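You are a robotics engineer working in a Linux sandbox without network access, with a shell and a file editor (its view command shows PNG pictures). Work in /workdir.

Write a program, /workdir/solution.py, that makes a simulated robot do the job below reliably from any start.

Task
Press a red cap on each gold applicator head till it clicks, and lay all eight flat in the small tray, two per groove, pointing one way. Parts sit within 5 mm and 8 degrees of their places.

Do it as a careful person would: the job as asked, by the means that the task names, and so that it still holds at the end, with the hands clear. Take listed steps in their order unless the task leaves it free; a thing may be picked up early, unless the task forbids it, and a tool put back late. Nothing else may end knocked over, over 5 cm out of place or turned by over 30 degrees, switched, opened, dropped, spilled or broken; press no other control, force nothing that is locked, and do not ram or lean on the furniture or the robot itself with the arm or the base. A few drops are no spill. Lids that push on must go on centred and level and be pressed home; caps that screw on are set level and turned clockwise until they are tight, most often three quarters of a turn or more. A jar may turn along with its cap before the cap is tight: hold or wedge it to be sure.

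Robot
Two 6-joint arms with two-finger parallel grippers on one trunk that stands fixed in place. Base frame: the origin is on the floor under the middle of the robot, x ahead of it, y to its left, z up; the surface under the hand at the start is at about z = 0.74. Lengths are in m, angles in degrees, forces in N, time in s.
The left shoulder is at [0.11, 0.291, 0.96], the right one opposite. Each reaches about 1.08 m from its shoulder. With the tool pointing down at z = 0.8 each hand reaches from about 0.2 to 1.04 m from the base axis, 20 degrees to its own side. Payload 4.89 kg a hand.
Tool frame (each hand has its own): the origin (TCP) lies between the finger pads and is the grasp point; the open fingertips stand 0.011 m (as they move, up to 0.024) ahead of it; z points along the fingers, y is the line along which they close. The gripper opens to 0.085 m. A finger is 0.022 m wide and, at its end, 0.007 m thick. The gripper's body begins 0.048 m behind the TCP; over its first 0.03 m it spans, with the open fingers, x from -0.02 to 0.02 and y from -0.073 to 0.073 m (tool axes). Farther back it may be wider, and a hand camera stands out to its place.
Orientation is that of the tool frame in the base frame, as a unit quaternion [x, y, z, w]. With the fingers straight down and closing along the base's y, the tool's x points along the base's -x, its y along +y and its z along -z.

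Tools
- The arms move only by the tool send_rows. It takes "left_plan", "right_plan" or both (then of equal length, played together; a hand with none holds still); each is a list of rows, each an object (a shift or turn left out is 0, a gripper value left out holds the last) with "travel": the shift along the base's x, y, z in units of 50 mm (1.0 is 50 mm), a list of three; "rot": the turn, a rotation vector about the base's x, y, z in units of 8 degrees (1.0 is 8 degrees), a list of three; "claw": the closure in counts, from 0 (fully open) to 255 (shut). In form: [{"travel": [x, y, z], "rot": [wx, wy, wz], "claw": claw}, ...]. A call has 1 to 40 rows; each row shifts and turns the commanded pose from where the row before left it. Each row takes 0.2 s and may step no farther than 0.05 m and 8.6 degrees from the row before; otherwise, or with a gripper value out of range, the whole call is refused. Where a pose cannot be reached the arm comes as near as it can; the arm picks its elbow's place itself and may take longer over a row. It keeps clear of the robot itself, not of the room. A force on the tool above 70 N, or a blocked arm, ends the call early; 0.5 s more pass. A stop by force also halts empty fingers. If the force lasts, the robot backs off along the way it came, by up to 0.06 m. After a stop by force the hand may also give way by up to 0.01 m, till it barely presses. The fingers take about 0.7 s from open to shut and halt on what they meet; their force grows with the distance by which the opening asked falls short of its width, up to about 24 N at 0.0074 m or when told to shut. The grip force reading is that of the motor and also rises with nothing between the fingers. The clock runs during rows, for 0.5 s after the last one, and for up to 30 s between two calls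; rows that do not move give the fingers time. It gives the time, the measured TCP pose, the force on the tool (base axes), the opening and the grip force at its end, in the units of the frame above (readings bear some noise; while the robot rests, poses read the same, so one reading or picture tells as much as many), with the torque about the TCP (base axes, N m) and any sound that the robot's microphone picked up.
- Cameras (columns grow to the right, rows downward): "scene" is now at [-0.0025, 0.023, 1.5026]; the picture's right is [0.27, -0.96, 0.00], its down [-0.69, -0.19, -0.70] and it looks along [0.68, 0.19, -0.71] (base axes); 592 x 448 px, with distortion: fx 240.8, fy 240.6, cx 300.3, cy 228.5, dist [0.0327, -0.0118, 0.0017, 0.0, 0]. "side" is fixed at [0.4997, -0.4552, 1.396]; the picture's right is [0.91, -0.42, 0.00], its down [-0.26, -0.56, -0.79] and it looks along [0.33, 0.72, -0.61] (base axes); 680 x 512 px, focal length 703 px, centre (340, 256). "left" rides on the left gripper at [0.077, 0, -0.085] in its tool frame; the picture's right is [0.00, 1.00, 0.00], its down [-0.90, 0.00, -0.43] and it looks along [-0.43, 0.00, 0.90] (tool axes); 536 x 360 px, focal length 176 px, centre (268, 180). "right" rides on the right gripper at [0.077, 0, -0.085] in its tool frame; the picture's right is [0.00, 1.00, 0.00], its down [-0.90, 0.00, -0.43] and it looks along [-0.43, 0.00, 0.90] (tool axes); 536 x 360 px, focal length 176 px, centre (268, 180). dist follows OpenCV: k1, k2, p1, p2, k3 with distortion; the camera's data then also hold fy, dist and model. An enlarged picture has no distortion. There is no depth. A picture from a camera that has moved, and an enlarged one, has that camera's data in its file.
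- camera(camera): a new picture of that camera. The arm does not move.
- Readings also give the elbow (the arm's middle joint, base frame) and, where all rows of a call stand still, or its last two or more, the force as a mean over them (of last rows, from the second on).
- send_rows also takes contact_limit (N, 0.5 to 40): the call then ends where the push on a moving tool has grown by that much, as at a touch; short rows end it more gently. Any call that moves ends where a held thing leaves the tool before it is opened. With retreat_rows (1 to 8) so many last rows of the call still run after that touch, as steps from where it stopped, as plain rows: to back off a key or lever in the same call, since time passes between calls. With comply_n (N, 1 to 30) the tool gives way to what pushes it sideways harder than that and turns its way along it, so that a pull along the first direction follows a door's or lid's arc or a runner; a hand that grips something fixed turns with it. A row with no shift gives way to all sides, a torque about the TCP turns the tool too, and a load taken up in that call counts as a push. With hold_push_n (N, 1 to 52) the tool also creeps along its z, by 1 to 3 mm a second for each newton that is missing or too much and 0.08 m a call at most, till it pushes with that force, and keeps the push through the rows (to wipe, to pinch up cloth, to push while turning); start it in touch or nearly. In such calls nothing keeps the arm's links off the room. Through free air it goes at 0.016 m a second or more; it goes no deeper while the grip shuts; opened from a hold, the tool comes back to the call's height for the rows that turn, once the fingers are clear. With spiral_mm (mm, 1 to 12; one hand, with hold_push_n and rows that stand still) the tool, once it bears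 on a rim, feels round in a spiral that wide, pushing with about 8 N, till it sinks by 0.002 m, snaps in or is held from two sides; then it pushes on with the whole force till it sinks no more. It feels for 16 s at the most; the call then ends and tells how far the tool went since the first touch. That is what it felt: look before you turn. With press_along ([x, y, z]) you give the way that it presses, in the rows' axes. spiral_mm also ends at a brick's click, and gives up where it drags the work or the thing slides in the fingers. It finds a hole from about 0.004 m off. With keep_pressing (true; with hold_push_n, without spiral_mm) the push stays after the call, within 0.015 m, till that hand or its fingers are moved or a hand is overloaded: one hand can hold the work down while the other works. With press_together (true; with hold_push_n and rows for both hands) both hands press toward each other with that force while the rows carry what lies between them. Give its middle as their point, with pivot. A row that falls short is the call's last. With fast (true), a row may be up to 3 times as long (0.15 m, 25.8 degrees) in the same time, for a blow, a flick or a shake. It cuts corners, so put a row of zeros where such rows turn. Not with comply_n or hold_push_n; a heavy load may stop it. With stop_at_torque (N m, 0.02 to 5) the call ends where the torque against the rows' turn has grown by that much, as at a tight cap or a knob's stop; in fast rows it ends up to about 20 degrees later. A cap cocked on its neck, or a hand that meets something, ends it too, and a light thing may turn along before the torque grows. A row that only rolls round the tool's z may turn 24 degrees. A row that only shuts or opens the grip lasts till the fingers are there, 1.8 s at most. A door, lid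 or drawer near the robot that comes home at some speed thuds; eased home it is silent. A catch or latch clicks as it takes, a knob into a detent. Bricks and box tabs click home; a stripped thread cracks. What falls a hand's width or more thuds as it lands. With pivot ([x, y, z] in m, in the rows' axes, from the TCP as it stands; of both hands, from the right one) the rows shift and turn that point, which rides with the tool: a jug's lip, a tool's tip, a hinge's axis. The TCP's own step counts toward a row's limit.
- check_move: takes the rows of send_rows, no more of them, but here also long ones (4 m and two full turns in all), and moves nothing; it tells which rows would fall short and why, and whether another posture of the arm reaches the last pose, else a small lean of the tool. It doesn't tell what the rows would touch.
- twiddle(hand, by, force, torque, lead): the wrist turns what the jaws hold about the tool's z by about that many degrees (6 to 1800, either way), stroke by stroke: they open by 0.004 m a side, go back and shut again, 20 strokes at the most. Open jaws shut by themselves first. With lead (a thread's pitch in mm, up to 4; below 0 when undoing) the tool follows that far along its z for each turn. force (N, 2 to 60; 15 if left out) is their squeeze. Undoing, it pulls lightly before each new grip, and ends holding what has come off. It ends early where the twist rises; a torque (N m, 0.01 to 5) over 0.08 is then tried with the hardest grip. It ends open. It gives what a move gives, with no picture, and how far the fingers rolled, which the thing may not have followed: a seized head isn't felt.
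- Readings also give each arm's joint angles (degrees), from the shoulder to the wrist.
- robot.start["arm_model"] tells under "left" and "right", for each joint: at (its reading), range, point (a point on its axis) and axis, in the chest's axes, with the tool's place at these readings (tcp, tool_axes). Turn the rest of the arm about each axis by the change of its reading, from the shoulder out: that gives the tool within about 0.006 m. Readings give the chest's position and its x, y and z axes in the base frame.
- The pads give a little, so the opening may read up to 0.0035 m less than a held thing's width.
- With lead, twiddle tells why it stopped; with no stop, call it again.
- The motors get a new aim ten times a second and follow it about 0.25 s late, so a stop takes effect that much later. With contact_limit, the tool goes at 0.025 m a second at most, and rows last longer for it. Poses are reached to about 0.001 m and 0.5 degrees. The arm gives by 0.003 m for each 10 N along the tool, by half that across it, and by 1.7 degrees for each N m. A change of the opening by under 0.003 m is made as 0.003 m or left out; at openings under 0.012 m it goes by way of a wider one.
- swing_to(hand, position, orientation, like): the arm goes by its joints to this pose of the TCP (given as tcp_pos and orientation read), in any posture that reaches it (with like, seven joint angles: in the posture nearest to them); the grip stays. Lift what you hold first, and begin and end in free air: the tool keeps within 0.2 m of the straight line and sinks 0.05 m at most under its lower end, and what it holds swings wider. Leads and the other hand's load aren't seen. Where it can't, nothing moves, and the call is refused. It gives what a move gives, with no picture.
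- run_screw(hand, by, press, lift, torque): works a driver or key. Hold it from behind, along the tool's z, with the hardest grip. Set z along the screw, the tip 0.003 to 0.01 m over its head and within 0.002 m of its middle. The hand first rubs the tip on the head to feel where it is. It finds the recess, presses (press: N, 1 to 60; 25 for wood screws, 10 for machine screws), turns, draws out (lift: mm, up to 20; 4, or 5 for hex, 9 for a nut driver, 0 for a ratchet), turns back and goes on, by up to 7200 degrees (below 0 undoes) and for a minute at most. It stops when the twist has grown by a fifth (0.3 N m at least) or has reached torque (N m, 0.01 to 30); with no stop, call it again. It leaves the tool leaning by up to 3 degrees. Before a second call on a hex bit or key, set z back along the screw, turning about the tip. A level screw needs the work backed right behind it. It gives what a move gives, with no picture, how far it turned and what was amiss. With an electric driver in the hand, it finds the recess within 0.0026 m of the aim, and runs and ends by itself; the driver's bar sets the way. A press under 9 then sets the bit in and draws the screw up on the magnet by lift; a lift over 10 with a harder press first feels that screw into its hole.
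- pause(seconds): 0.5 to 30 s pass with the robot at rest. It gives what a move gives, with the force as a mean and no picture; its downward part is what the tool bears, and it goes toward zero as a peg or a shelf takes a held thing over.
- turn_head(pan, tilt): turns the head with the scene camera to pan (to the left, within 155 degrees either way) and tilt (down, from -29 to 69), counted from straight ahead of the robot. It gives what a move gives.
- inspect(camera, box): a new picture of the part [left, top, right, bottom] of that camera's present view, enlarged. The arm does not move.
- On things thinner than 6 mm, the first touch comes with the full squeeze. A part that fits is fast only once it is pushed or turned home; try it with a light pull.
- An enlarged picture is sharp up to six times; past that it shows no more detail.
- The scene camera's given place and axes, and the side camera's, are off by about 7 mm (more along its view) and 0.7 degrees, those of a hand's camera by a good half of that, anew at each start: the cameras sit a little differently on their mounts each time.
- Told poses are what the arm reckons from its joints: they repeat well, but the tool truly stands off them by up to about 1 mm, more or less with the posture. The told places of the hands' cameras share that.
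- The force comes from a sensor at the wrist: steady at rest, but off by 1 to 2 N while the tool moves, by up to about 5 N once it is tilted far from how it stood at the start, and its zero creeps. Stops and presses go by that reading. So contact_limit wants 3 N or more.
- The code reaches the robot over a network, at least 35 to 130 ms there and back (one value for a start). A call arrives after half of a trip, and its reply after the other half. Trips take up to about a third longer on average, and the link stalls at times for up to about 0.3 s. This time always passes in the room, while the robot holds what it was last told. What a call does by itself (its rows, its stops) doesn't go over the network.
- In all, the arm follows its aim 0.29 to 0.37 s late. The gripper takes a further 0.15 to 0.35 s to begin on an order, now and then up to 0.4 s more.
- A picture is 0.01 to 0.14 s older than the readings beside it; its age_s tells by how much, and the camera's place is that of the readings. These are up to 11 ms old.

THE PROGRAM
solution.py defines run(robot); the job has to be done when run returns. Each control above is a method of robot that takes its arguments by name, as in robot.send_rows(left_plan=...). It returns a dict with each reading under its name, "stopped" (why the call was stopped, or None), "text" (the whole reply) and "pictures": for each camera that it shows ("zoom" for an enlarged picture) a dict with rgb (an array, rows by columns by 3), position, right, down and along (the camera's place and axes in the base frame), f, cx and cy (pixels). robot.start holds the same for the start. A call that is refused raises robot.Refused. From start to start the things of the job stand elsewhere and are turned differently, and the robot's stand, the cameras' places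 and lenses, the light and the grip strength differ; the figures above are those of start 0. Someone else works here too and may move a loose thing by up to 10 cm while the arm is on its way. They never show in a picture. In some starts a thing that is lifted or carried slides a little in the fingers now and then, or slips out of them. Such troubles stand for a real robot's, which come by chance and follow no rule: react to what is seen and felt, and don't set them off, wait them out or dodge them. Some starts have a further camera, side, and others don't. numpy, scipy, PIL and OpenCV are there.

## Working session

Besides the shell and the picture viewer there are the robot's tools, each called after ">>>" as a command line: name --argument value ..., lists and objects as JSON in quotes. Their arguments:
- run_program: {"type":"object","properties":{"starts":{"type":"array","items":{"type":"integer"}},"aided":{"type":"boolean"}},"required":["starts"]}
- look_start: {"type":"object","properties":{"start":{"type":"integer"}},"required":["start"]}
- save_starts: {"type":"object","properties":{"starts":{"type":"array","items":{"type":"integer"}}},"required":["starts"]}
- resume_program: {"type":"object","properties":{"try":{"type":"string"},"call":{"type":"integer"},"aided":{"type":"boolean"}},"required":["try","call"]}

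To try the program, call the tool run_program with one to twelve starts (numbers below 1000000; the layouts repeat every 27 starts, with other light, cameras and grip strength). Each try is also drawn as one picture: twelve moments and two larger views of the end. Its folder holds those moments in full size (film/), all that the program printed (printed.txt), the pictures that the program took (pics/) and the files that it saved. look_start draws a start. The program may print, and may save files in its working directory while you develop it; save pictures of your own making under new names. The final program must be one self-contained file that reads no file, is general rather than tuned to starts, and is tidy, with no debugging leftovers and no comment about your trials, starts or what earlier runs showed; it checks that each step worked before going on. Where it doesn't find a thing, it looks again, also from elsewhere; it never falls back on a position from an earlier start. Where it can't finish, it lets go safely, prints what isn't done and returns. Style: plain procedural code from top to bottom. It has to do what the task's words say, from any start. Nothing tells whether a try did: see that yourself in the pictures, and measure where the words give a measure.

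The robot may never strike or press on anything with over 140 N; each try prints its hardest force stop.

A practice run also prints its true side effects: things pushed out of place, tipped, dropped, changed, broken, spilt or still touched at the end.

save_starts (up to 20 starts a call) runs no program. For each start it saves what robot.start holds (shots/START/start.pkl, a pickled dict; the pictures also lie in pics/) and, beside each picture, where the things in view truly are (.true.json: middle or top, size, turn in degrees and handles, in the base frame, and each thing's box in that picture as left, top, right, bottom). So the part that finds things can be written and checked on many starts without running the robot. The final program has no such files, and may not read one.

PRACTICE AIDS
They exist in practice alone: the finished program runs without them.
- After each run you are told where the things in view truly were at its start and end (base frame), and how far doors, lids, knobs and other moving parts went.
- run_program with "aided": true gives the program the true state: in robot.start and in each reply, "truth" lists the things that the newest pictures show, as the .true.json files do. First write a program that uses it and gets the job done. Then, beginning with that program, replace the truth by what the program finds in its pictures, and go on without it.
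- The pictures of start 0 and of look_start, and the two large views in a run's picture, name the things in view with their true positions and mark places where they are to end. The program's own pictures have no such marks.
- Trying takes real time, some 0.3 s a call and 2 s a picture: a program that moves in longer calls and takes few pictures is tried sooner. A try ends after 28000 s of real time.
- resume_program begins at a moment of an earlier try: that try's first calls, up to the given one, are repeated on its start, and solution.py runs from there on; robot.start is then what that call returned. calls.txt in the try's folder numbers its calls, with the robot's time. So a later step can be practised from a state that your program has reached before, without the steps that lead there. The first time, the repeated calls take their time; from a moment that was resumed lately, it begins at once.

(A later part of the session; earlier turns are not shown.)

```bash
cd /workdir; cat > show.py <<'E'
import pickle, json, glob, numpy as np
for i in range(40):
    th={}
    for f in glob.glob(f'shots/{i}/pics/*.true.json'):
        for t in json.load(open(f))['things']:
            th[(t['name'],tuple(t['centre']))]=t
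    s=pickle.load(open(f'shots/{i}/start.pkl','rb'))
    tr=[t for t in th.values() if 'tray' in t['name']][0]
    hs=np.array([t['centre'] for t in th.values() if 'head' in t['name']])
    cs=[t for t in th.values() if 'cap' in t['name']]
    d=np.linalg.norm(hs[:,None]-hs[None],axis=2)+np.eye(len(hs))
    print(i, 'side' in s['pictures'], 'L',s['left_tcp_pos'],'R', s['right_tcp_pos'], 'tray',tr['centre'],tr['yaw'],tr['size'],len(hs),hs.min(0)[:2],hs.max(0)[:2],'mind %.3f'%d.min(),set((t['yaw'],t['tilt']) for t in cs), set(t['tilt'] for t in th.values() if 'head' in t['name']), set(t['name'] for t in th.values())-{'red cap','gold applicator head','small grooved tray'}, s['pictures']['left']['f'], s['pictures']['left']['rgb'].shape)
E
python3 show.py
python3 -c "
from PIL import Image
W=Image.new('RGB',(592*3,448*3))
for i in range(9):
    W.paste(Image.open(f'shots/{i+1}/pics/000_scene.png'),((i%3)*592,(i//3)*448))
W.save('a.png')
"
```

```text
0 True L [0.5257, 0.4565, 1.0602] R [0.5604, -0.0208, 1.0517] tray [0.672, 0.23, 0.747] -89.0 [0.141, 0.227, 0.014] 8 [0.592 0.045] [0.877 0.386] mind 0.070 {(1.0, 90)} {99} set() 176.2 (360, 536, 3)
1 True L [0.6695, 0.4019, 0.9945] R [0.5465, -0.1254, 1.0765] tray [0.796, 0.13, 0.747] -90.0 [0.141, 0.227, 0.014] 8 [ 0.66  -0.115] [0.912 0.399] mind 0.057 {(0.0, 90)} {99} set() 176.2 (360, 536, 3)
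2 True L [0.4815, 0.5159, 0.9886] R [0.5585, 0.051, 1.0412] tray [0.45, 0.165, 0.747] -89.0 [0.141, 0.227, 0.014] 8 [ 0.317 -0.064] [0.611 0.368] mind 0.080 {(1.0, 90)} {99} set() 176.2 (360, 536, 3)
3 True L [0.538, 0.4173, 1.0791] R [0.5485, -0.1141, 1.0798] tray [0.716, 0.162, 0.747] -88.0 [0.141, 0.227, 0.014] 8 [ 0.571 -0.094] [0.842 0.385] mind 0.079 {(2.0, 90)} {99} set() 176.2 (360, 536, 3)
4 True L [0.4727, 0.3971, 1.0806] R [0.5396, -0.1519, 1.039] tray [0.711, 0.152, 0.747] -92.0 [0.141, 0.227, 0.014] 8 [ 0.548 -0.029] [0.875 0.394] mind 0.070 {(-2.0, 90)} {99} set() 176.2 (360, 536, 3)
5 True L [0.5751, 0.4608, 1.0084] R [0.5527, -0.0929, 1.0579] tray [0.746, 0.18, 0.747] -90.0 [0.141, 0.227, 0.014] 8 [ 0.616 -0.057] [0.907 0.497] mind 0.073 {(0.0, 90)} {99} set() 176.2 (360, 536, 3)
6 True L [0.5596, 0.5432, 0.987] R [0.5549, -0.0789, 1.0058] tray [0.846, 0.23, 0.747] -90.0 [0.141, 0.227, 0.014] 8 [0.688 0.019] [0.945 0.492] mind 0.067 {(0.0, 90)} {99} set() 176.2 (360, 536, 3)
7 True L [0.5154, 0.3517, 1.0074] R [0.6336, -0.1326, 0.9925] tray [0.802, 0.133, 0.747] -102.0 [0.141, 0.227, 0.014] 8 [ 0.659 -0.064] [0.981 0.408] mind 0.089 {(-12.0, 90)} {99} set() 176.2 (360, 536, 3)
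8 True L [0.4428, 0.4632, 1.0212] R [0.5562, -0.0678, 1.0295] tray [0.746, 0.28, 0.747] -90.0 [0.141, 0.227, 0.014] 8 [0.593 0.013] [0.925 0.447] mind 0.070 {(0.0, 90)} {99} set() 176.2 (360, 536, 3)
9 True L [0.4936, 0.3383, 1.0483] R [0.5454, -0.1302, 1.0147] tray [0.858, 0.218, 0.747] -105.0 [0.141, 0.227, 0.014] 8 [ 0.728 -0.005] [0.994 0.517] mind 0.072 {(-15.0, 90)} {99} set() 176.2 (360, 536, 3)
10 True L [0.5512, 0.4562, 0.9951] R [0.5579, -0.06, 1.0348] tray [0.781, 0.241, 0.747] -93.0 [0.141, 0.227, 0.014] 8 [ 0.588 -0.029] [0.852 0.397] mind 0.067 {(-3.0, 90)} {99} set() 176.2 (360, 536, 3)
11 True L [0.4502, 0.4646, 1.0426] R [0.5587, -0.0544, 1.0547] tray [0.446, 0.18, 0.747] -90.0 [0.141, 0.227, 0.014] 8 [0.283 0.051] [0.631 0.375] mind 0.076 {(0.0, 90)} {99} set() 176.2 (360, 536, 3)
12 True L [0.47, 0.3951, 1.0813] R [0.5521, -0.0988, 1.0677] tray [0.725, 0.172, 0.747] -92.0 [0.141, 0.227, 0.014] 8 [0.633 0.013] [0.896 0.481] mind 0.066 {(-2.0, 90)} {99} set() 176.2 (360, 536, 3)
13 True L [0.5734, 0.4746, 0.9887] R [0.5577, -0.0558, 1.0683] tray [0.796, 0.28, 0.747] -90.0 [0.141, 0.227, 0.014] 8 [0.632 0.137] [0.959 0.507] mind 0.070 {(0.0, 90)} {99} set() 176.2 (360, 536, 3)
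14 True L [0.4394, 0.5648, 1.031] R [0.5604, -0.014, 1.0724] tray [0.605, 0.266, 0.747] -84.0 [0.141, 0.227, 0.014] 8 [0.512 0.087] [0.831 0.502] mind 0.097 {(6.0, 90)} {99} set() 176.2 (360, 536, 3)
15 True L [0.6327, 0.4913, 1.0357] R [0.5945, -0.0729, 1.0597] tray [0.709, 0.186, 0.747] -87.0 [0.141, 0.227, 0.014] 8 [0.544 0.024] [0.87  0.457] mind 0.086 {(3.0, 90)} {99} set() 176.2 (360, 536, 3)
16 True L [0.541, 0.3903, 1.0077] R [0.6199, -0.0725, 1.0043] tray [0.696, 0.18, 0.747] -90.0 [0.141, 0.227, 0.014] 8 [ 0.511 -0.037] [0.857 0.382] mind 0.088 {(0.0, 90)} {99} set() 176.2 (360, 536, 3)
17 True L [0.5243, 0.3511, 1.0791] R [0.551, -0.0995, 1.0162] tray [0.846, 0.18, 0.747] -90.0 [0.141, 0.227, 0.014] 8 [0.687 0.017] [1.014 0.347] mind 0.086 {(0.0, 90)} {99} set() 176.2 (360, 536, 3)
18 True L [0.6268, 0.4242, 1.0666] R [0.616, -0.0666, 0.9894] tray [0.755, 0.162, 0.747] -92.0 [0.141, 0.227, 0.014] 8 [0.62  0.012] [0.909 0.388] mind 0.065 {(-2.0, 90)} {99} set() 176.2 (360, 536, 3)
19 True L [0.6138, 0.3529, 1.066] R [0.658, -0.2104, 0.9952] tray [0.755, 0.106, 0.747] -93.0 [0.141, 0.227, 0.014] 8 [ 0.679 -0.135] [0.947 0.433] mind 0.100 {(-3.0, 90)} {99} set() 176.2 (360, 536, 3)
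20 True L [0.5789, 0.3982, 1.0307] R [0.5504, -0.1054, 0.9971] tray [0.746, 0.18, 0.747] -90.0 [0.141, 0.227, 0.014] 8 [0.67  0.001] [0.933 0.424] mind 0.086 {(0.0, 90)} {99} set() 176.2 (360, 536, 3)
21 True L [0.4549, 0.4216, 1.0243] R [0.5978, -0.0619, 1.0359] tray [0.707, 0.242, 0.747] -92.0 [0.141, 0.227, 0.014] 8 [ 0.61  -0.055] [0.901 0.515] mind 0.071 {(-2.0, 90)} {99} set() 176.2 (360, 536, 3)
22 True L [0.4296, 0.4831, 1.0425] R [0.6027, 0.0072, 0.9988] tray [0.446, 0.18, 0.747] -90.0 [0.141, 0.227, 0.014] 8 [ 0.304 -0.13 ] [0.62  0.442] mind 0.103 {(0.0, 90)} {99} set() 176.2 (360, 536, 3)
23 True L [0.4518, 0.5659, 1.0851] R [0.5605, -0.0051, 0.9947] tray [0.646, 0.23, 0.747] -90.0 [0.141, 0.227, 0.014] 8 [0.496 0.016] [0.819 0.468] mind 0.061 {(0.0, 90)} {99} set() 176.2 (360, 536, 3)
24 True L [0.4613, 0.3934, 1.0059] R [0.5603, 0.0291, 0.9954] tray [0.746, 0.28, 0.747] -90.0 [0.141, 0.227, 0.014] 8 [0.59  0.043] [0.897 0.467] mind 0.072 {(0.0, 90)} {99} set() 176.2 (360, 536, 3)
25 True L [0.5612, 0.4051, 1.0448] R [0.6038, -0.119, 1.0003] tray [0.746, 0.18, 0.747] -90.0 [0.141, 0.227, 0.014] 8 [ 0.587 -0.016] [0.935 0.361] mind 0.083 {(0.0, 90)} {99} set() 176.2 (360, 536, 3)
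26 True L [0.4584, 0.3225, 1.0113] R [0.5545, -0.082, 1.0766] tray [0.81, 0.122, 0.747] -81.0 [0.141, 0.227, 0.014] 8 [ 0.655 -0.089] [0.931 0.457] mind 0.081 {(9.0, 90)} {99} set() 176.2 (360, 536, 3)
27 True L [0.4378, 0.4758, 1.0248] R [0.623, -0.0657, 1.0094] tray [0.672, 0.23, 0.747] -89.0 [0.141, 0.227, 0.014] 8 [0.592 0.045] [0.877 0.386] mind 0.070 {(1.0, 90)} {99} set() 176.2 (360, 536, 3)
28 True L [0.4565, 0.3252, 1.0358] R [0.6491, -0.2194, 1.0764] tray [0.796, 0.13, 0.747] -90.0 [0.141, 0.227, 0.014] 8 [ 0.66  -0.115] [0.912 0.399] mind 0.057 {(0.0, 90)} {99} set() 176.2 (360, 536, 3)
29 True L [0.3421, 0.4446, 1.0044] R [0.5596, -0.0095, 1.0573] tray [0.45, 0.165, 0.747] -89.0 [0.141, 0.227, 0.014] 8 [ 0.317 -0.064] [0.611 0.368] mind 0.080 {(1.0, 90)} {99} set() 176.2 (360, 536, 3)
30 True L [0.5029, 0.4123, 1.077] R [0.6309, -0.188, 0.9759] tray [0.716, 0.162, 0.747] -88.0 [0.141, 0.227, 0.014] 8 [ 0.571 -0.094] [0.842 0.384] mind 0.080 {(2.0, 90)} {99} set() 176.2 (360, 536, 3)
31 True L [0.6268, 0.3835, 1.0772] R [0.5413, -0.1462, 0.9908] tray [0.711, 0.152, 0.747] -92.0 [0.141, 0.227, 0.014] 8 [ 0.548 -0.029] [0.875 0.394] mind 0.070 {(-2.0, 90)} {99} set() 176.2 (360, 536, 3)
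32 True L [0.5194, 0.3437, 1.0576] R [0.5928, -0.1105, 1.0165] tray [0.746, 0.18, 0.747] -90.0 [0.141, 0.227, 0.014] 8 [ 0.616 -0.057] [0.907 0.497] mind 0.073 {(0.0, 90)} {99} set() 176.2 (360, 536, 3)
33 True L [0.5963, 0.465, 1.0045] R [0.5552, -0.0761, 1.0227] tray [0.846, 0.23, 0.747] -90.0 [0.141, 0.227, 0.014] 8 [0.688 0.019] [0.945 0.492] mind 0.067 {(0.0, 90)} {99} set() 176.2 (360, 536, 3)
34 True L [0.54, 0.3527, 1.0545] R [0.5551, -0.08, 1.0455] tray [0.802, 0.133, 0.747] -102.0 [0.141, 0.227, 0.014] 8 [ 0.659 -0.064] [0.981 0.408] mind 0.089 {(-12.0, 90)} {99} set() 176.2 (360, 536, 3)
35 True L [0.5483, 0.5353, 1.0022] R [0.5607, 0.0199, 1.0802] tray [0.746, 0.28, 0.747] -90.0 [0.141, 0.227, 0.014] 8 [0.593 0.013] [0.925 0.448] mind 0.070 {(0.0, 90)} {99} set() 176.2 (360, 536, 3)
36 True L [0.5674, 0.4809, 1.0438] R [0.5571, -0.0634, 1.0443] tray [0.858, 0.218, 0.747] -105.0 [0.141, 0.227, 0.014] 8 [ 0.728 -0.005] [0.994 0.517] mind 0.072 {(-15.0, 90)} {99} set() 176.2 (360, 536, 3)
37 True L [0.4906, 0.3454, 0.9821] R [0.5547, -0.0812, 1.0016] tray [0.781, 0.241, 0.747] -93.0 [0.141, 0.227, 0.014] 8 [ 0.588 -0.029] [0.852 0.397] mind 0.067 {(-3.0, 90)} {99} set() 176.2 (360, 536, 3)
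38 True L [0.4185, 0.4981, 1.0127] R [0.5597, -0.0309, 1.0261] tray [0.446, 0.18, 0.747] -90.0 [0.141, 0.227, 0.014] 8 [0.283 0.051] [0.631 0.375] mind 0.076 {(0.0, 90)} {99} set() 176.2 (360, 536, 3)
39 True L [0.5681, 0.3521, 1.0591] R [0.5568, -0.0642, 0.9998] tray [0.725, 0.172, 0.747] -92.0 [0.141, 0.227, 0.014] 8 [0.633 0.013] [0.896 0.481] mind 0.066 {(-2.0, 90)} {99} set() 176.2 (360, 536, 3)
```

View /workdir/a.png

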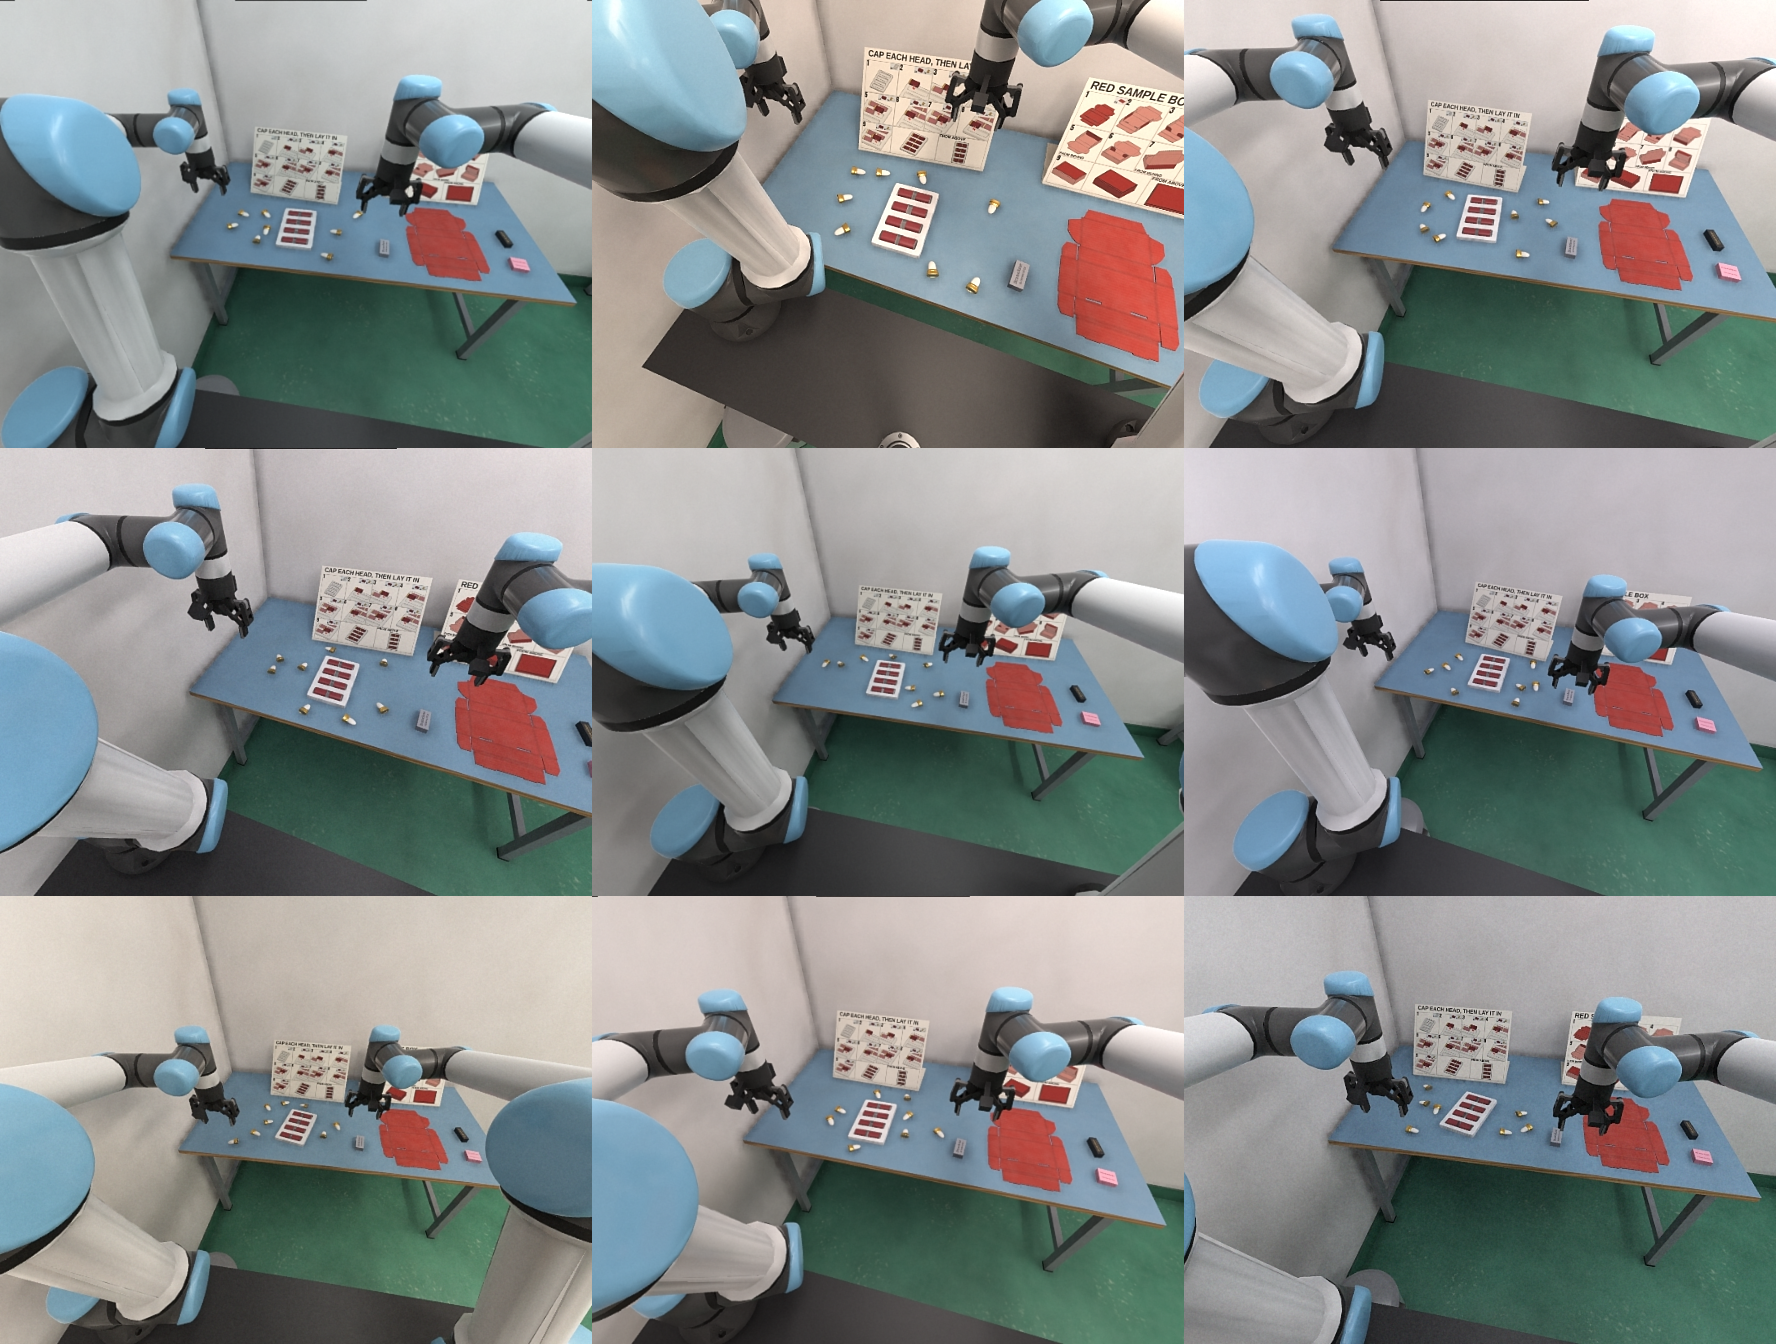

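```bash
cd /workdir; mkdir -p dev; cat > dev/lib0.py <<'E'
import numpy as np, pickle, time
from scipy.spatial.transform import Rotation as Rot
S={}
def note(r):
    S['r']=r
    return r
def pose(h):
    r=S['r']; return np.array(r[h+'_tcp_pos']), Rot.from_quat(r[h+'_orientation']).as_matrix()
def down(yaw=0,tilt=0):
    # yaw about z of the standard pose, tilt about the tool's y
    return Rot.from_euler('z',yaw,degrees=True).as_matrix()@np.diag([-1.,1,-1])@Rot.from_euler('y',tilt,degrees=True).as_matrix()
def rows(p0,R0,p,R,claw=None,step=0.045,astep=8.0,n=None):
    d=np.array(p)-p0; w=np.degrees(Rot.from_matrix(R@R0.T).as_rotvec())
    n=n or max(1,int(np.ceil(max(np.linalg.norm(d)/step,np.linalg.norm(w)/astep))))
    row={'travel':(d/n/0.05).tolist(),'rot':(w/n/8).tolist()}
    if claw is not None: row['claw']=claw
    return [dict(row) for _ in range(n)]
def go(robot,h,p,R=None,claw=None,step=0.045,astep=8.0,**k):
    p0,R0=pose(h)
    if R is None: R=R0
    pl=rows(p0,R0,p,R,claw,step,astep)
    for i in range(0,len(pl),40):
        t=time.time()
        r=note(robot.send_rows(**{h+'_plan':pl[i:i+40]},**k))
    p1,R1=pose(h)
    print('go',h,np.round(p,4),'err',np.round((p1-p)*1000,1),'%.2f'%np.degrees(Rot.from_matrix(R1@R.T).magnitude()),r['stopped'],list(r.get('pictures',{})),'t',r['t'],'F',r[h+'_wrist_force'],'gap',r[h+'_finger_gap'],r[h+'_grasp_force'],'real %.1f'%(time.time()-t))
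    return r
def claw(robot,h,c,n=1):
    r=note(robot.send_rows(**{h+'_plan':[{'claw':c}]*n}))
    print('claw',h,c,r[h+'_finger_gap'],r[h+'_grasp_force'],r[h+'_wrist_force'],r[h+'_tcp_pos'],r['t'])
    return r
def proj(c,P):
    d=np.array(P)-c['position']; z=d@c['along']
    return np.stack([c['cx']+c['f']*(d@c['right'])/z,c['cy']+c['f']*(d@c['down'])/z],-1)
def zoom_at(robot,h,P,half=45,tag=None):
    p,R=pose(h)
    c=dict(position=p+R@[0.077,0,-0.085],right=R@[0,1,0],down=R@[-0.9026,0,-0.4305],along=R@[-0.4305,0,0.9026],f=176.2,cx=268,cy=180)
    u,v=proj(c,P)
    box=[int(u-half),int(v-half*0.67),int(u+half),int(v+half*0.67)]
    t=time.time()
    r=robot.inspect(camera=h,box=box)
    z=r['pictures']['zoom']
    print('zoom',tag,box,z['rgb'].shape,z['f'],z['cx'],z['cy'],'real %.1f'%(time.time()-t))
    if tag: pickle.dump((z,S['r'][h+'_tcp_pos'],S['r'][h+'_orientation']),open(tag+'.pkl','wb'))
    return z
E
cat dev/lib0.py > solution.py; cat >> solution.py <<'E'
def run(robot):
    note(robot.start)
    print(robot.start['truth'] if 'truth' in robot.start else None)
    H=np.array([0.592,0.114,0.747]); T=np.array([0.672,0.23,0.754])
    r=go(robot,'right',[0.45,-0.35,1.05])
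    print(r['text'])
    print({k:v for k,v in r.items() if k not in('pictures','text')})
    r=go(robot,'left',[0.67,0.23,0.90],down(0,0))
    r=robot.camera(camera='left'); print(r['text'], r.keys())
    zoom_at(robot,'left',T,90,'tray0')
    r=robot.inspect(camera='left',box=[0,0,536,360]); print(r['text'], r['pictures']['zoom']['rgb'].shape)
    r=robot.inspect(camera='left',box=[200,100,300,200]); print(r['text'], r['pictures']['zoom']['rgb'].shape)
    go(robot,'left',[0.672,0.23,0.80],down(0,0))
    zoom_at(robot,'left',[0.644,0.23,0.754],100,'tray1')
    zoom_at(robot,'left',[0.644,0.258,0.754],50,'tray2')
    go(robot,'left',[0.644,0.23,0.80],down(-90,0))
    zoom_at(robot,'left',[0.644,0.258,0.754],60,'tray3')
    go(robot,'left',[0.644,0.25,0.80],down(-90,25))
    zoom_at(robot,'left',[0.644,0.27,0.754],60,'tray4')
    go(robot,'left',[0.644,0.25,0.80],down(-90,-25))
    zoom_at(robot,'left',[0.644,0.27,0.754],60,'tray5')
    go(robot,'left',H+[0.077,0,0.04],down(0,0))
    zoom_at(robot,'left',H,45,'head0')
    go(robot,'left',H+[0.0,0,0.04],down(-17,0))
    zoom_at(robot,'left',H,45,'head1')
    go(robot,'left',H+[0.0,0,0.03],down(-17,-35))
    zoom_at(robot,'left',H,45,'head2')
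    go(robot,'left',H+[0.0,0,0.03],down(-17,35))
    zoom_at(robot,'left',H,45,'head3')
    go(robot,'left',H+[0.0,0,0.1],down(0,0))
E
```

```text
(no output)
```

>>> run_program --starts '[0]' --aided true

```text
start 0: the program ran to its end; ended at 24 s after 24 calls; force stops 0; side effects: none; picture: runs/003_start0/film.png
truly, at the start (base frame, m): small grooved tray middle [0.672, 0.23, 0.747], turned -89.0 degrees; gold applicator head middle [0.768, 0.378, 0.747], turned 66.0 degrees; gold applicator head middle [0.592, 0.114, 0.747], turned 163.0 degrees; gold applicator head middle [0.599, 0.386, 0.747], turned 157.0 degrees; gold applicator head middle [0.877, 0.15, 0.747], turned 109.0 degrees; gold applicator head middle [0.718, 0.045, 0.747], turned -5.0 degrees; gold applicator head middle [0.78, 0.118, 0.747], turned 180.0 degrees; gold applicator head middle [0.659, 0.082, 0.747], turned -168.0 degrees; gold applicator head middle [0.836, 0.36, 0.747], turned 169.0 degrees; red cap middle [0.752, 0.26, 0.752], turned 1.0 degrees; red cap middle [0.753, 0.205, 0.752], turned 1.0 degrees; red cap middle [0.698, 0.259, 0.752], turned 1.0 degrees; red cap middle [0.699, 0.201, 0.752], turned 1.0 degrees; red cap middle [0.644, 0.258, 0.752], turned 1.0 degrees; red cap middle [0.645, 0.202, 0.752], turned 1.0 degrees; red cap middle [0.59, 0.255, 0.752], turned 1.0 degrees
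truly, at the end (base frame, m): small grooved tray middle [0.672, 0.23, 0.747], turned -89.0 degrees; gold applicator head middle [0.768, 0.378, 0.747], turned 66.0 degrees; gold applicator head middle [0.592, 0.114, 0.747], turned 163.0 degrees; gold applicator head middle [0.599, 0.386, 0.747], turned 157.0 degrees; gold applicator head middle [0.877, 0.15, 0.747], turned 109.0 degrees; gold applicator head middle [0.718, 0.045, 0.747], turned -5.0 degrees; gold applicator head middle [0.78, 0.118, 0.747], turned 180.0 degrees; gold applicator head middle [0.659, 0.082, 0.747], turned -168.0 degrees; gold applicator head middle [0.836, 0.36, 0.747], turned 169.0 degrees; red cap middle [0.752, 0.26, 0.752], turned 1.0 degrees; red cap middle [0.753, 0.205, 0.752], turned 1.0 degrees; red cap middle [0.698, 0.259, 0.752], turned 1.0 degrees; red cap middle [0.699, 0.201, 0.752], turned 1.0 degrees; red cap middle [0.644, 0.258, 0.752], turned 1.0 degrees; red cap middle [0.645, 0.202, 0.752], turned 1.0 degrees; red cap middle [0.59, 0.255, 0.752], turned 1.0 degrees
0, 'tilt': 90, 'foot_top_z': [0.743, 0.761]}, {'name': 'red cap', 'centre': [0.644, 0.258, 0.752], 'size': [0.031, 0.018, 0.042], 'yaw': 1.0, 'tilt': 90, 'foot_top_z': [0.743, 0.761]}, {'name': 'red cap', 'centre': [0.645, 0.202, 0.752], 'size': [0.031, 0.018, 0.042], 'yaw': 1.0, 'tilt': 90, 'foot_top_z': [0.743, 0.761]}, {'name': 'red cap', 'centre': [0.59, 0.255, 0.752], 'size': [0.031, 0.018, 0.042], 'yaw': 1.0, 'tilt': 90, 'foot_top_z': [0.743, 0.761]}]}
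go left [0.67 0.23 0.9 ] err [-0.5  0.  -0.6] 0.26 None [] t 4.5 F [0.2, -0.4, 0.0] gap 0.0853 0.0 real 1.1
taken dict_keys(['stopped', 'text', 'taken', 'truth', 'pictures'])
zoom tray0 [177, 100, 357, 220] (360, 536, 3) 524.6 271.0 239.6 real 0.4
1.00 times; it has an f, cx and cy of its own (360, 536, 3)
3.60 times; it has an f, cx and cy of its own (360, 536, 3)
go left [0.672 0.23  0.8  ] err [-0.1  0.7  0.4] 0.11 None [] t 6.2 F [-0.3, -0.1, 0.7] gap 0.0853 0.2 real 0.9
zoom tray1 [167, 97, 367, 231] (360, 536, 3) 472.1 270.7 222.9 real 0.7
zoom tray2 [252, 131, 352, 198] (360, 536, 3) 944.2 85.8 263.1 real 0.4
go left [0.644 0.23  0.8  ] err [ 0.4 -0.4  0.6] 0.41 None [] t 9.5 F [0.0, -0.6, 0.4] gap 0.0853 0.0 real 1.4
zoom tray3 [207, 123, 327, 203] (360, 536, 3) 786.8 272.5 255.9 real 0.5
go left [0.644 0.25  0.8  ] err [ 0.4 -0.7  0.6] 0.15 None [] t 11.1 F [0.1, 0.0, 0.5] gap 0.0853 0.1 real 0.7
zoom tray4 [207, 153, 327, 233] (360, 536, 3) 786.8 272.5 121.9 real 0.5
go left [0.644 0.25  0.8  ] err [-0.7 -0.1 -0.5] 0.34 None [] t 13.3 F [-0.3, -0.8, -0.3] gap 0.0853 0.0 real 1.1
zoom tray5 [208, 118, 328, 198] (360, 536, 3) 786.8 268.0 278.3 real 0.7
go left [0.669 0.114 0.787] err [-0.3  1.2  0.3] 0.16 None [] t 16.6 F [-0.8, 0.2, 0.2] gap 0.0853 0.1 real 1.7
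zoom head0 [221, 66, 311, 126] (360, 536, 3) 1049.1 279.9 680.3 real 0.5
go left [0.592 0.114 0.787] err [ 0.  -0.3  0.5] 0.26 None [] t 18.0 F [0.2, -0.6, 0.5] gap 0.0853 0.0 real 0.8
zoom head1 [223, 168, 313, 228] (360, 536, 3) 1049.1 268.0 72.8 real 0.4
go left [0.592 0.114 0.777] err [ 0.   0.  -0.4] 0.19 None [] t 19.8 F [-0.6, -0.1, 1.4] gap 0.0853 0.0 real 0.8
zoom head2 [222, 160, 312, 220] (360, 536, 3) 1049.1 274.0 120.4 real 0.7
go left [0.592 0.114 0.777] err [ 0.   0.1 -0.2] 0.45 None [] t 22.5 F [0.9, -1.4, -0.6] gap 0.0853 0.0 real 1.2
zoom head3 [222, 197, 312, 257] (360, 536, 3) 1049.1 274.0 -99.9 real 0.4
go left [0.592 0.114 0.847] err [-0.2  0.2 -0.7] 0.43 None [] t 24.3 F [-0.8, -0.8, -0.1] gap 0.0853 0.1 real 0.8
```

```bash
cd /workdir; ls -R runs/003_start0; cut -c1-1500 runs/003_start0/printed.txt | head -40; cat runs/003_start0/calls.txt | cut -c1-200; python3 -c "
from PIL import Image
import pickle
W=Image.new('RGB',(536*3,360*2))
for i in range(6):
    W.paste(Image.fromarray(pickle.load(open(f'runs/003_start0/tray{i}.pkl','rb'))[0]['rgb']),((i%3)*536,(i//3)*360))
W.save('a.png')
W=Image.new('RGB',(536*2,360*2))
for i in range(4):
    W.paste(Image.fromarray(pickle.load(open(f'runs/003_start0/head{i}.pkl','rb'))[0]['rgb']),((i%2)*536,(i//2)*360))
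W.resize((1608,1080),Image.LANCZOS).save('b.png')
"
```

```text
runs/003_start0:
calls.txt
film
film.png
head0.pkl
head1.pkl
head2.pkl
head3.pkl
pics
printed.txt
solution.py
tray0.pkl
tray1.pkl
tray2.pkl
tray3.pkl
tray4.pkl
tray5.pkl

runs/003_start0/film:
00_0s.png
01_0s.png
02_6s.png
03_6s.png
04_6s.png
05_13s.png
06_13s.png
07_20s.png
08_20s.png
09_20s.png
10_24s.png
11_24s.png

runs/003_start0/pics:
000_left.json
000_left.png
000_right.json
000_right.png
000_scene.json
000_scene.png
000_side.json
000_side.png
003_left.json
003_left.png
004_zoom.json
004_zoom.png
005_zoom.json
005_zoom.png
006_zoom.json
006_zoom.png
009_zoom.json
009_zoom.png
010_zoom.json
010_zoom.png
012_zoom.json
012_zoom.png
014_zoom.json
014_zoom.png
017_zoom.json
017_zoom.png
019_zoom.json
019_zoom.png
021_zoom.json
021_zoom.png
024_zoom.json
024_zoom.png
026_zoom.json
026_zoom.png
[{'name': 'small grooved tray', 'centre': [0.672, 0.23, 0.747], 'size': [0.141, 0.227, 0.014], 'yaw': -89.0, 'tilt': 0, 'foot_top_z': [0.74, 0.754]}, {'name': 'gold applicator head', 'centre': [0.768, 0.378, 0.747], 'size': [0.031, 0.018, 0.044], 'yaw': 66.0, 'tilt': 99, 'foot_top_z': [0.735, 0.759]}, {'name': 'gold applicator head', 'centre': [0.592, 0.114, 0.747], 'size': [0.031, 0.018, 0.044], 'yaw': 163.0, 'tilt': 99, 'foot_top_z': [0.735, 0.759]}, {'name': 'gold applicator head', 'centre': [0.599, 0.386, 0.747], 'size': [0.031, 0.018, 0.044], 'yaw': 157.0, 'tilt': 99, 'foot_top_z': [0.735, 0.759]}, {'name': 'gold applicator head', 'centre': [0.877, 0.15, 0.747], 'size': [0.031, 0.018, 0.044], 'yaw': 109.0, 'tilt': 99, 'foot_top_z': [0.735, 0.759]}, {'name': 'gold applicator head', 'centre': [0.718, 0.045, 0.747], 'size': [0.031, 0.018, 0.044], 'yaw': -5.0, 'tilt': 99, 'foot_top_z': [0.735, 0.759]}, {'name': 'gold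 applicator head', 'centre': [0.78, 0.118, 0.747], 'size': [0.031, 0.018, 0.044], 'yaw': 180.0, 'tilt': 99, 'foot_top_z': [0.735, 0.759]}, {'name': 'gold applicator head', 'centre': [0.659, 0.082, 0.747], 'size': [0.031, 0.018, 0.044], 'yaw': -168.0, 'tilt': 99, 'foot_top_z': [0.735, 0.759]}, {'name': 'gold applicator head', 'centre': [0.836, 0.36, 0.747], 'size': [0.031, 0.018, 0.044], 'yaw': 169.0, 'tilt': 99, 'foot_top_z': [0.735, 0.759]}, {'name': 'red cap', 'centre': [0.752, 0.26, 0.752], 'size': [0.031, 0.018, 0.042], 'yaw': 1.0, 'tilt': 90, 'foot_top_z': [
go right [ 0.45 -0.35  1.05] err [-0.6  0.4  0.4] 0.26 None [] t 2.4 F [-0.2, -0.1, 0.0] gap 0.0853 0.0 real 1.1
t: 2.4
left_tcp_pos: [0.5258, 0.4562, 1.0603]
left_orientation: [0.0, 1.0, -0.001, 0.0]
left_wrist_force: [-0.2, -0.2, 0.3]
left_ft_torque: [0.02, -0.03, 0.02]
left_finger_gap: 0.0853
left_grasp_force: 0.0
left_joint angles: [-21.2, -4.9, 0.0, 106.8, 101.9, 89.9, -21.1]
left_elbow: [0.0291, 0.3999, 1.3831]
right_tcp_pos: [0.4494, -0.3496, 1.0504]
right_orientation: [0.0, 1.0, 0.002, 0.002]
right_wrist_force: [-0.2, -0.1, 0.0]
right_ft_torque: [0.01, -0.03, 0.0]
right_finger_gap: 0.0853
right_grasp_force: 0.0
right_joint angles: [-9.7, -15.4, 0.0, 116.8, 101.6, 89.7, -9.7]
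right_elbow: [-0.0502, -0.394, 1.3699]
right joints allow a turn about the tool's z of: [180.0, -160.0]
chest position: [-0.0001, -0.0002, 0.96]
chest axes: [[1.0, -0.0001, 0.0], [0.0001, 1.0, 0.0001], [0.0, -0.0001, 1.0]]
head pan, tilt: [15.4, 45.4]
{'stopped': None, 't': 2.4, 'left_tcp_pos': [0.5258, 0.4562, 1.0603], 'left_orientation': [0.0, 1.0, -0.001, 0.0], 'left_wrist_force': [-0.2, -0.2, 0.3], 'left_ft_torque': [0.02, -0.03, 0.02], 'left_finger_gap': 0.0853, 'left_grasp_force': 0.0, 'left_joint angles': [-21.2, -4.9, 0.0, 106.8, 101.9, 89.9, -21.1], 'left_elbow': [0.0291, 0.3999, 1.3831], 'right_tcp_pos': [0.4494, -0.3496, 1.0504], 'right_orientation': [0.0, 1.0, 0.002, 0.002], 'right_wrist_force': [-0.2, -0.1, 0.0], 'right_ft_torque': [0.01, -0.03, 0.0], 'right_finger_gap': 0.0853, 'right_grasp_force': 0.0, 'right_joint angles': [-9.7, -15.4, 0.0, 116.8, 101.6, 89.7, -9.7], 'right_elbow': [-0.0502, -0.394, 1.3699], "right joints allow a turn about the tool's z of": [180.0, -160.0], 'chest position': [-0.0001, -0.0002, 0.96], 'chest axes': [[1.0, -0.0001, 0.0], [0.0001, 1.0, 0.0001], [0.0, -0.0001, 1.0]], 'head pan, tilt': [15.4, 45.4], 'truth': [{'name': 'small grooved tray', 'centre': [0.672, 0.23, 0.747], 'size': [0.141, 0.227, 0.014], 'yaw': -89.0, 'tilt': 0, 'foot_top_z': [0.74, 0.754]}, {'name': 'gold applicator head', 'centre': [0.768, 0.378, 0.747], 'size': [0.031, 0.018, 0.044], 'yaw': 66.0, 'tilt': 99, 'foot_top_z': [0.735, 0.759]}, {'name': 'gold applicator head', 'centre': [0.592, 0.114, 0.747], 'size': [0.031, 0.018, 0.044], 'yaw': 163.0, 'tilt': 99, 'foot_top_z': [0.735, 0.759]}, {'name': 'gold applicator head', 'centre': [0.599, 0.386, 0.747], 'size': [0.031, 0.018, 0.044], 'yaw': 157.0, 'tilt': 99,
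go left [0.67 0.23 0.9 ] err [-0.5  0.  -0.6] 0.26 None [] t 4.5 F [0.2, -0.4, 0.0] gap 0.0853 0.0 real 1.1
taken dict_keys(['stopped', 'text', 'taken', 'truth', 'pictures'])
zoom tray0 [177, 100, 357, 220] (360, 536, 3) 524.6 271.0 239.6 real 0.4
1.00 times; it has an f, cx and cy of its own (360, 536, 3)
3.60 times; it has an f, cx and cy of its own (360, 536, 3)
go left [0.672 0.23  0.8  ] err [-0.1  0.7  0.4] 0.11 None [] t 6.2 F [-0.3, -0.1, 0.7] gap 0.0853 0.2 real 0.9
zoom tray1 [167, 97, 367, 231] (360, 536, 3) 472.1 270.7 222.9 real 0.7
zoom tray2 [252, 131, 352, 198] (360, 536, 3) 944.2 85.8 263.1 real 0.4
go left [0.644 0.23  0.8  ] err [ 0.4 -0.4  0.6] 0.41 None [] t 9.5 F [0.0, -0.6, 0.4] gap 0.0853 0.0 real 1.4
zoom tray3 [207, 123, 327, 203] (360, 536, 3) 786.8 272.5 255.9 real 0.5
go left [0.644 0.25  0.8  ] err [ 0.4 -0.7  0.6] 0.15 None [] t 11.1 F [0.1, 0.0, 0.5] gap 0.0853 0.1 real 0.7
zoom tray4 [207, 153, 327, 233] (360, 536, 3) 786.8 272.5 121.9 real 0.5
go left [0.644 0.25  0.8  ] err [-0.7 -0.1 -0.5] 0.34 None [] t 13.3 F [-0.3, -0.8, -0.3] gap 0.0853 0.0 real 1.1
zoom tray5 [208, 118, 328, 198] (360, 536, 3) 786.8 268.0 278.3 real 0.7
go left [0.669 0.114 0.787] err [-0.3  1.2  0.3] 0.16 None [] t 16.6 F [-0.8, 0.2, 0.2] gap 0.0853 0.1 real 1.7
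zoom head0 [221, 66, 311, 126] (360, 536, 3) 1049.1 279.9 680.3 real 0.5
1 2.4 s send_rows
2 4.5 s send_rows
3 4.6 s camera
4 4.7 s inspect
5 4.8 s inspect
6 4.8 s inspect
7 6.2 s send_rows
8 6.2 s inspect
9 6.3 s inspect
10 9.5 s send_rows
11 9.6 s inspect
12 11.1 s send_rows
13 11.2 s inspect
14 13.3 s send_rows
15 13.4 s inspect
16 16.6 s send_rows
17 16.6 s inspect
18 18.0 s send_rows
19 18.1 s inspect
20 19.8 s send_rows
21 19.9 s inspect
22 22.5 s send_rows
23 22.5 s inspect
24 24.3 s send_rows
```

View /workdir/a.png

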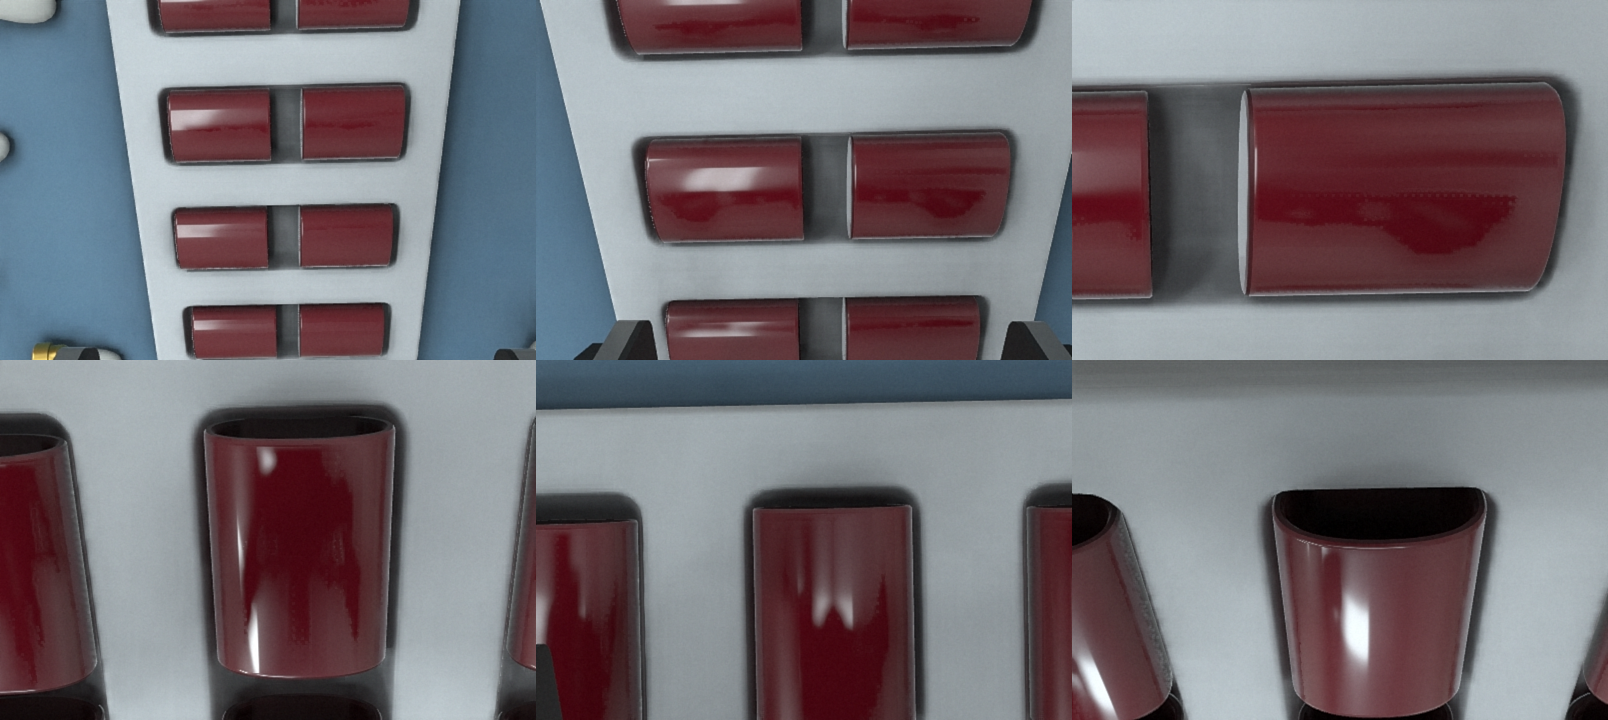

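View /workdir/b.png

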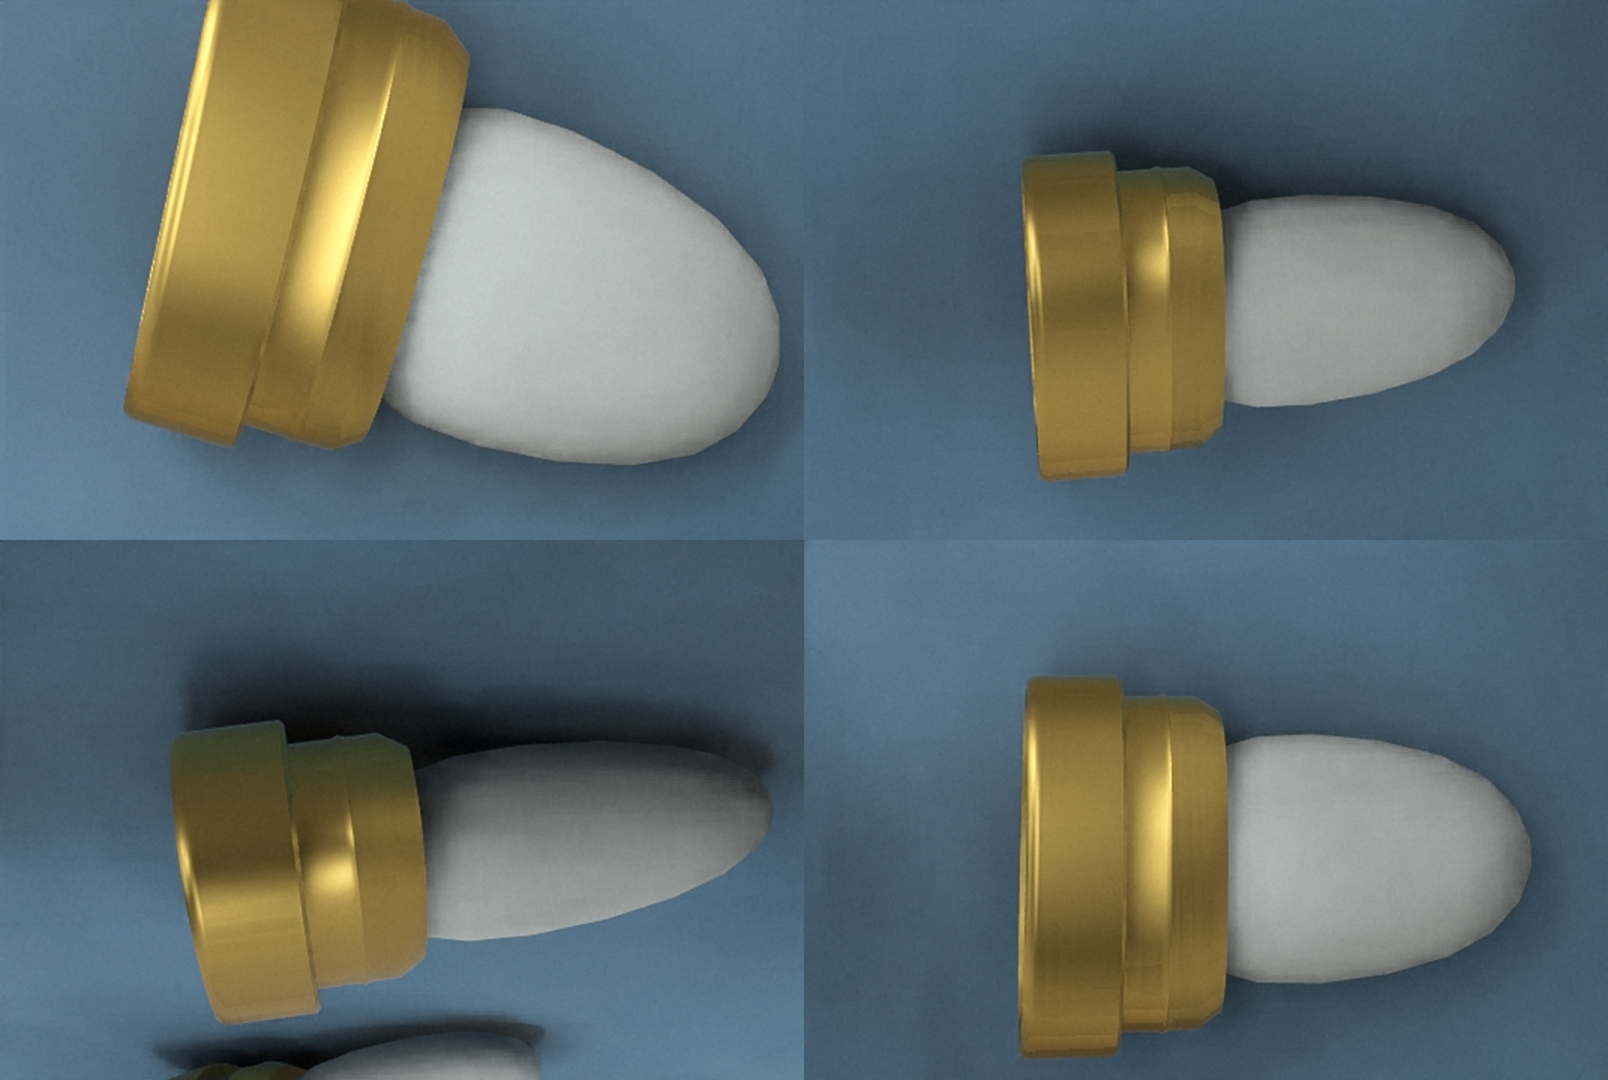

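```bash
cd /workdir; cat >> dev/lib0.py <<'E'
def truth(robot,name,near,cam='side'):
    r=robot.camera(camera=cam)
    L=[t for t in r['truth'] if name in t['name']]
    t=min(L,key=lambda t:np.linalg.norm(np.array(t['centre'])[:2]-near[:2]))
    print('truth',t['name'],t['centre'],t['yaw'],t['tilt'],t['foot_top_z'])
    return t
def extra(r):
    return [l for l in r['text'].split('\n') if not l.startswith(('left_','right_','chest','head pan','t:','left j','right j'))]
E
cat dev/lib0.py > solution.py; cat >> solution.py <<'E'
def run(robot):
    note(robot.start)
    r=go(robot,'right',[0.45,-0.35,1.05])
    W=np.array([0.68,0.46,0.74])
    go(robot,'left',W+[0,0,0.06],down(0))
    for c in [0,60,100,130,150,165,200,255]:
        claw(robot,'left',c,2)
        go(robot,'left',W+[0,0,0.028],down(0))
        r=go(robot,'left',W+[0,0,0.005],down(0),step=0.001,contact_limit=3)
        print('TOUCH',c,r['left_finger_gap'],r['left_tcp_pos'],r['left_wrist_force'],extra(r))
        go(robot,'left',W+[0,0,0.04],down(0))
        robot.camera(camera='left')
    claw(robot,'left',140)
    go(robot,'left',W+[0,0,0.08],down(0))
    C=np.array([0.644,0.258,0.754])
    go(robot,'left',C+[0,0,0.06],down(-89))
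    go(robot,'left',C+[0,0,0.028],down(-89))
    r=go(robot,'left',C+[0,0,0.005],down(-89),step=0.001,contact_limit=3)
    print(extra(r))
    p,R=pose('left')
    go(robot,'left',p+[0,0,0.0015],down(-89))
    zoom_at(robot,'left',C,60,'a0')
    claw(robot,'left',255)
    zoom_at(robot,'left',C,60,'a1')
    go(robot,'left',p+[0,0,0.03],down(-89),step=0.005)
    zoom_at(robot,'left',C+[0,0,0.03],60,'a2')
    truth(robot,'cap',C,'left')
E
```

```text
(no output)
```

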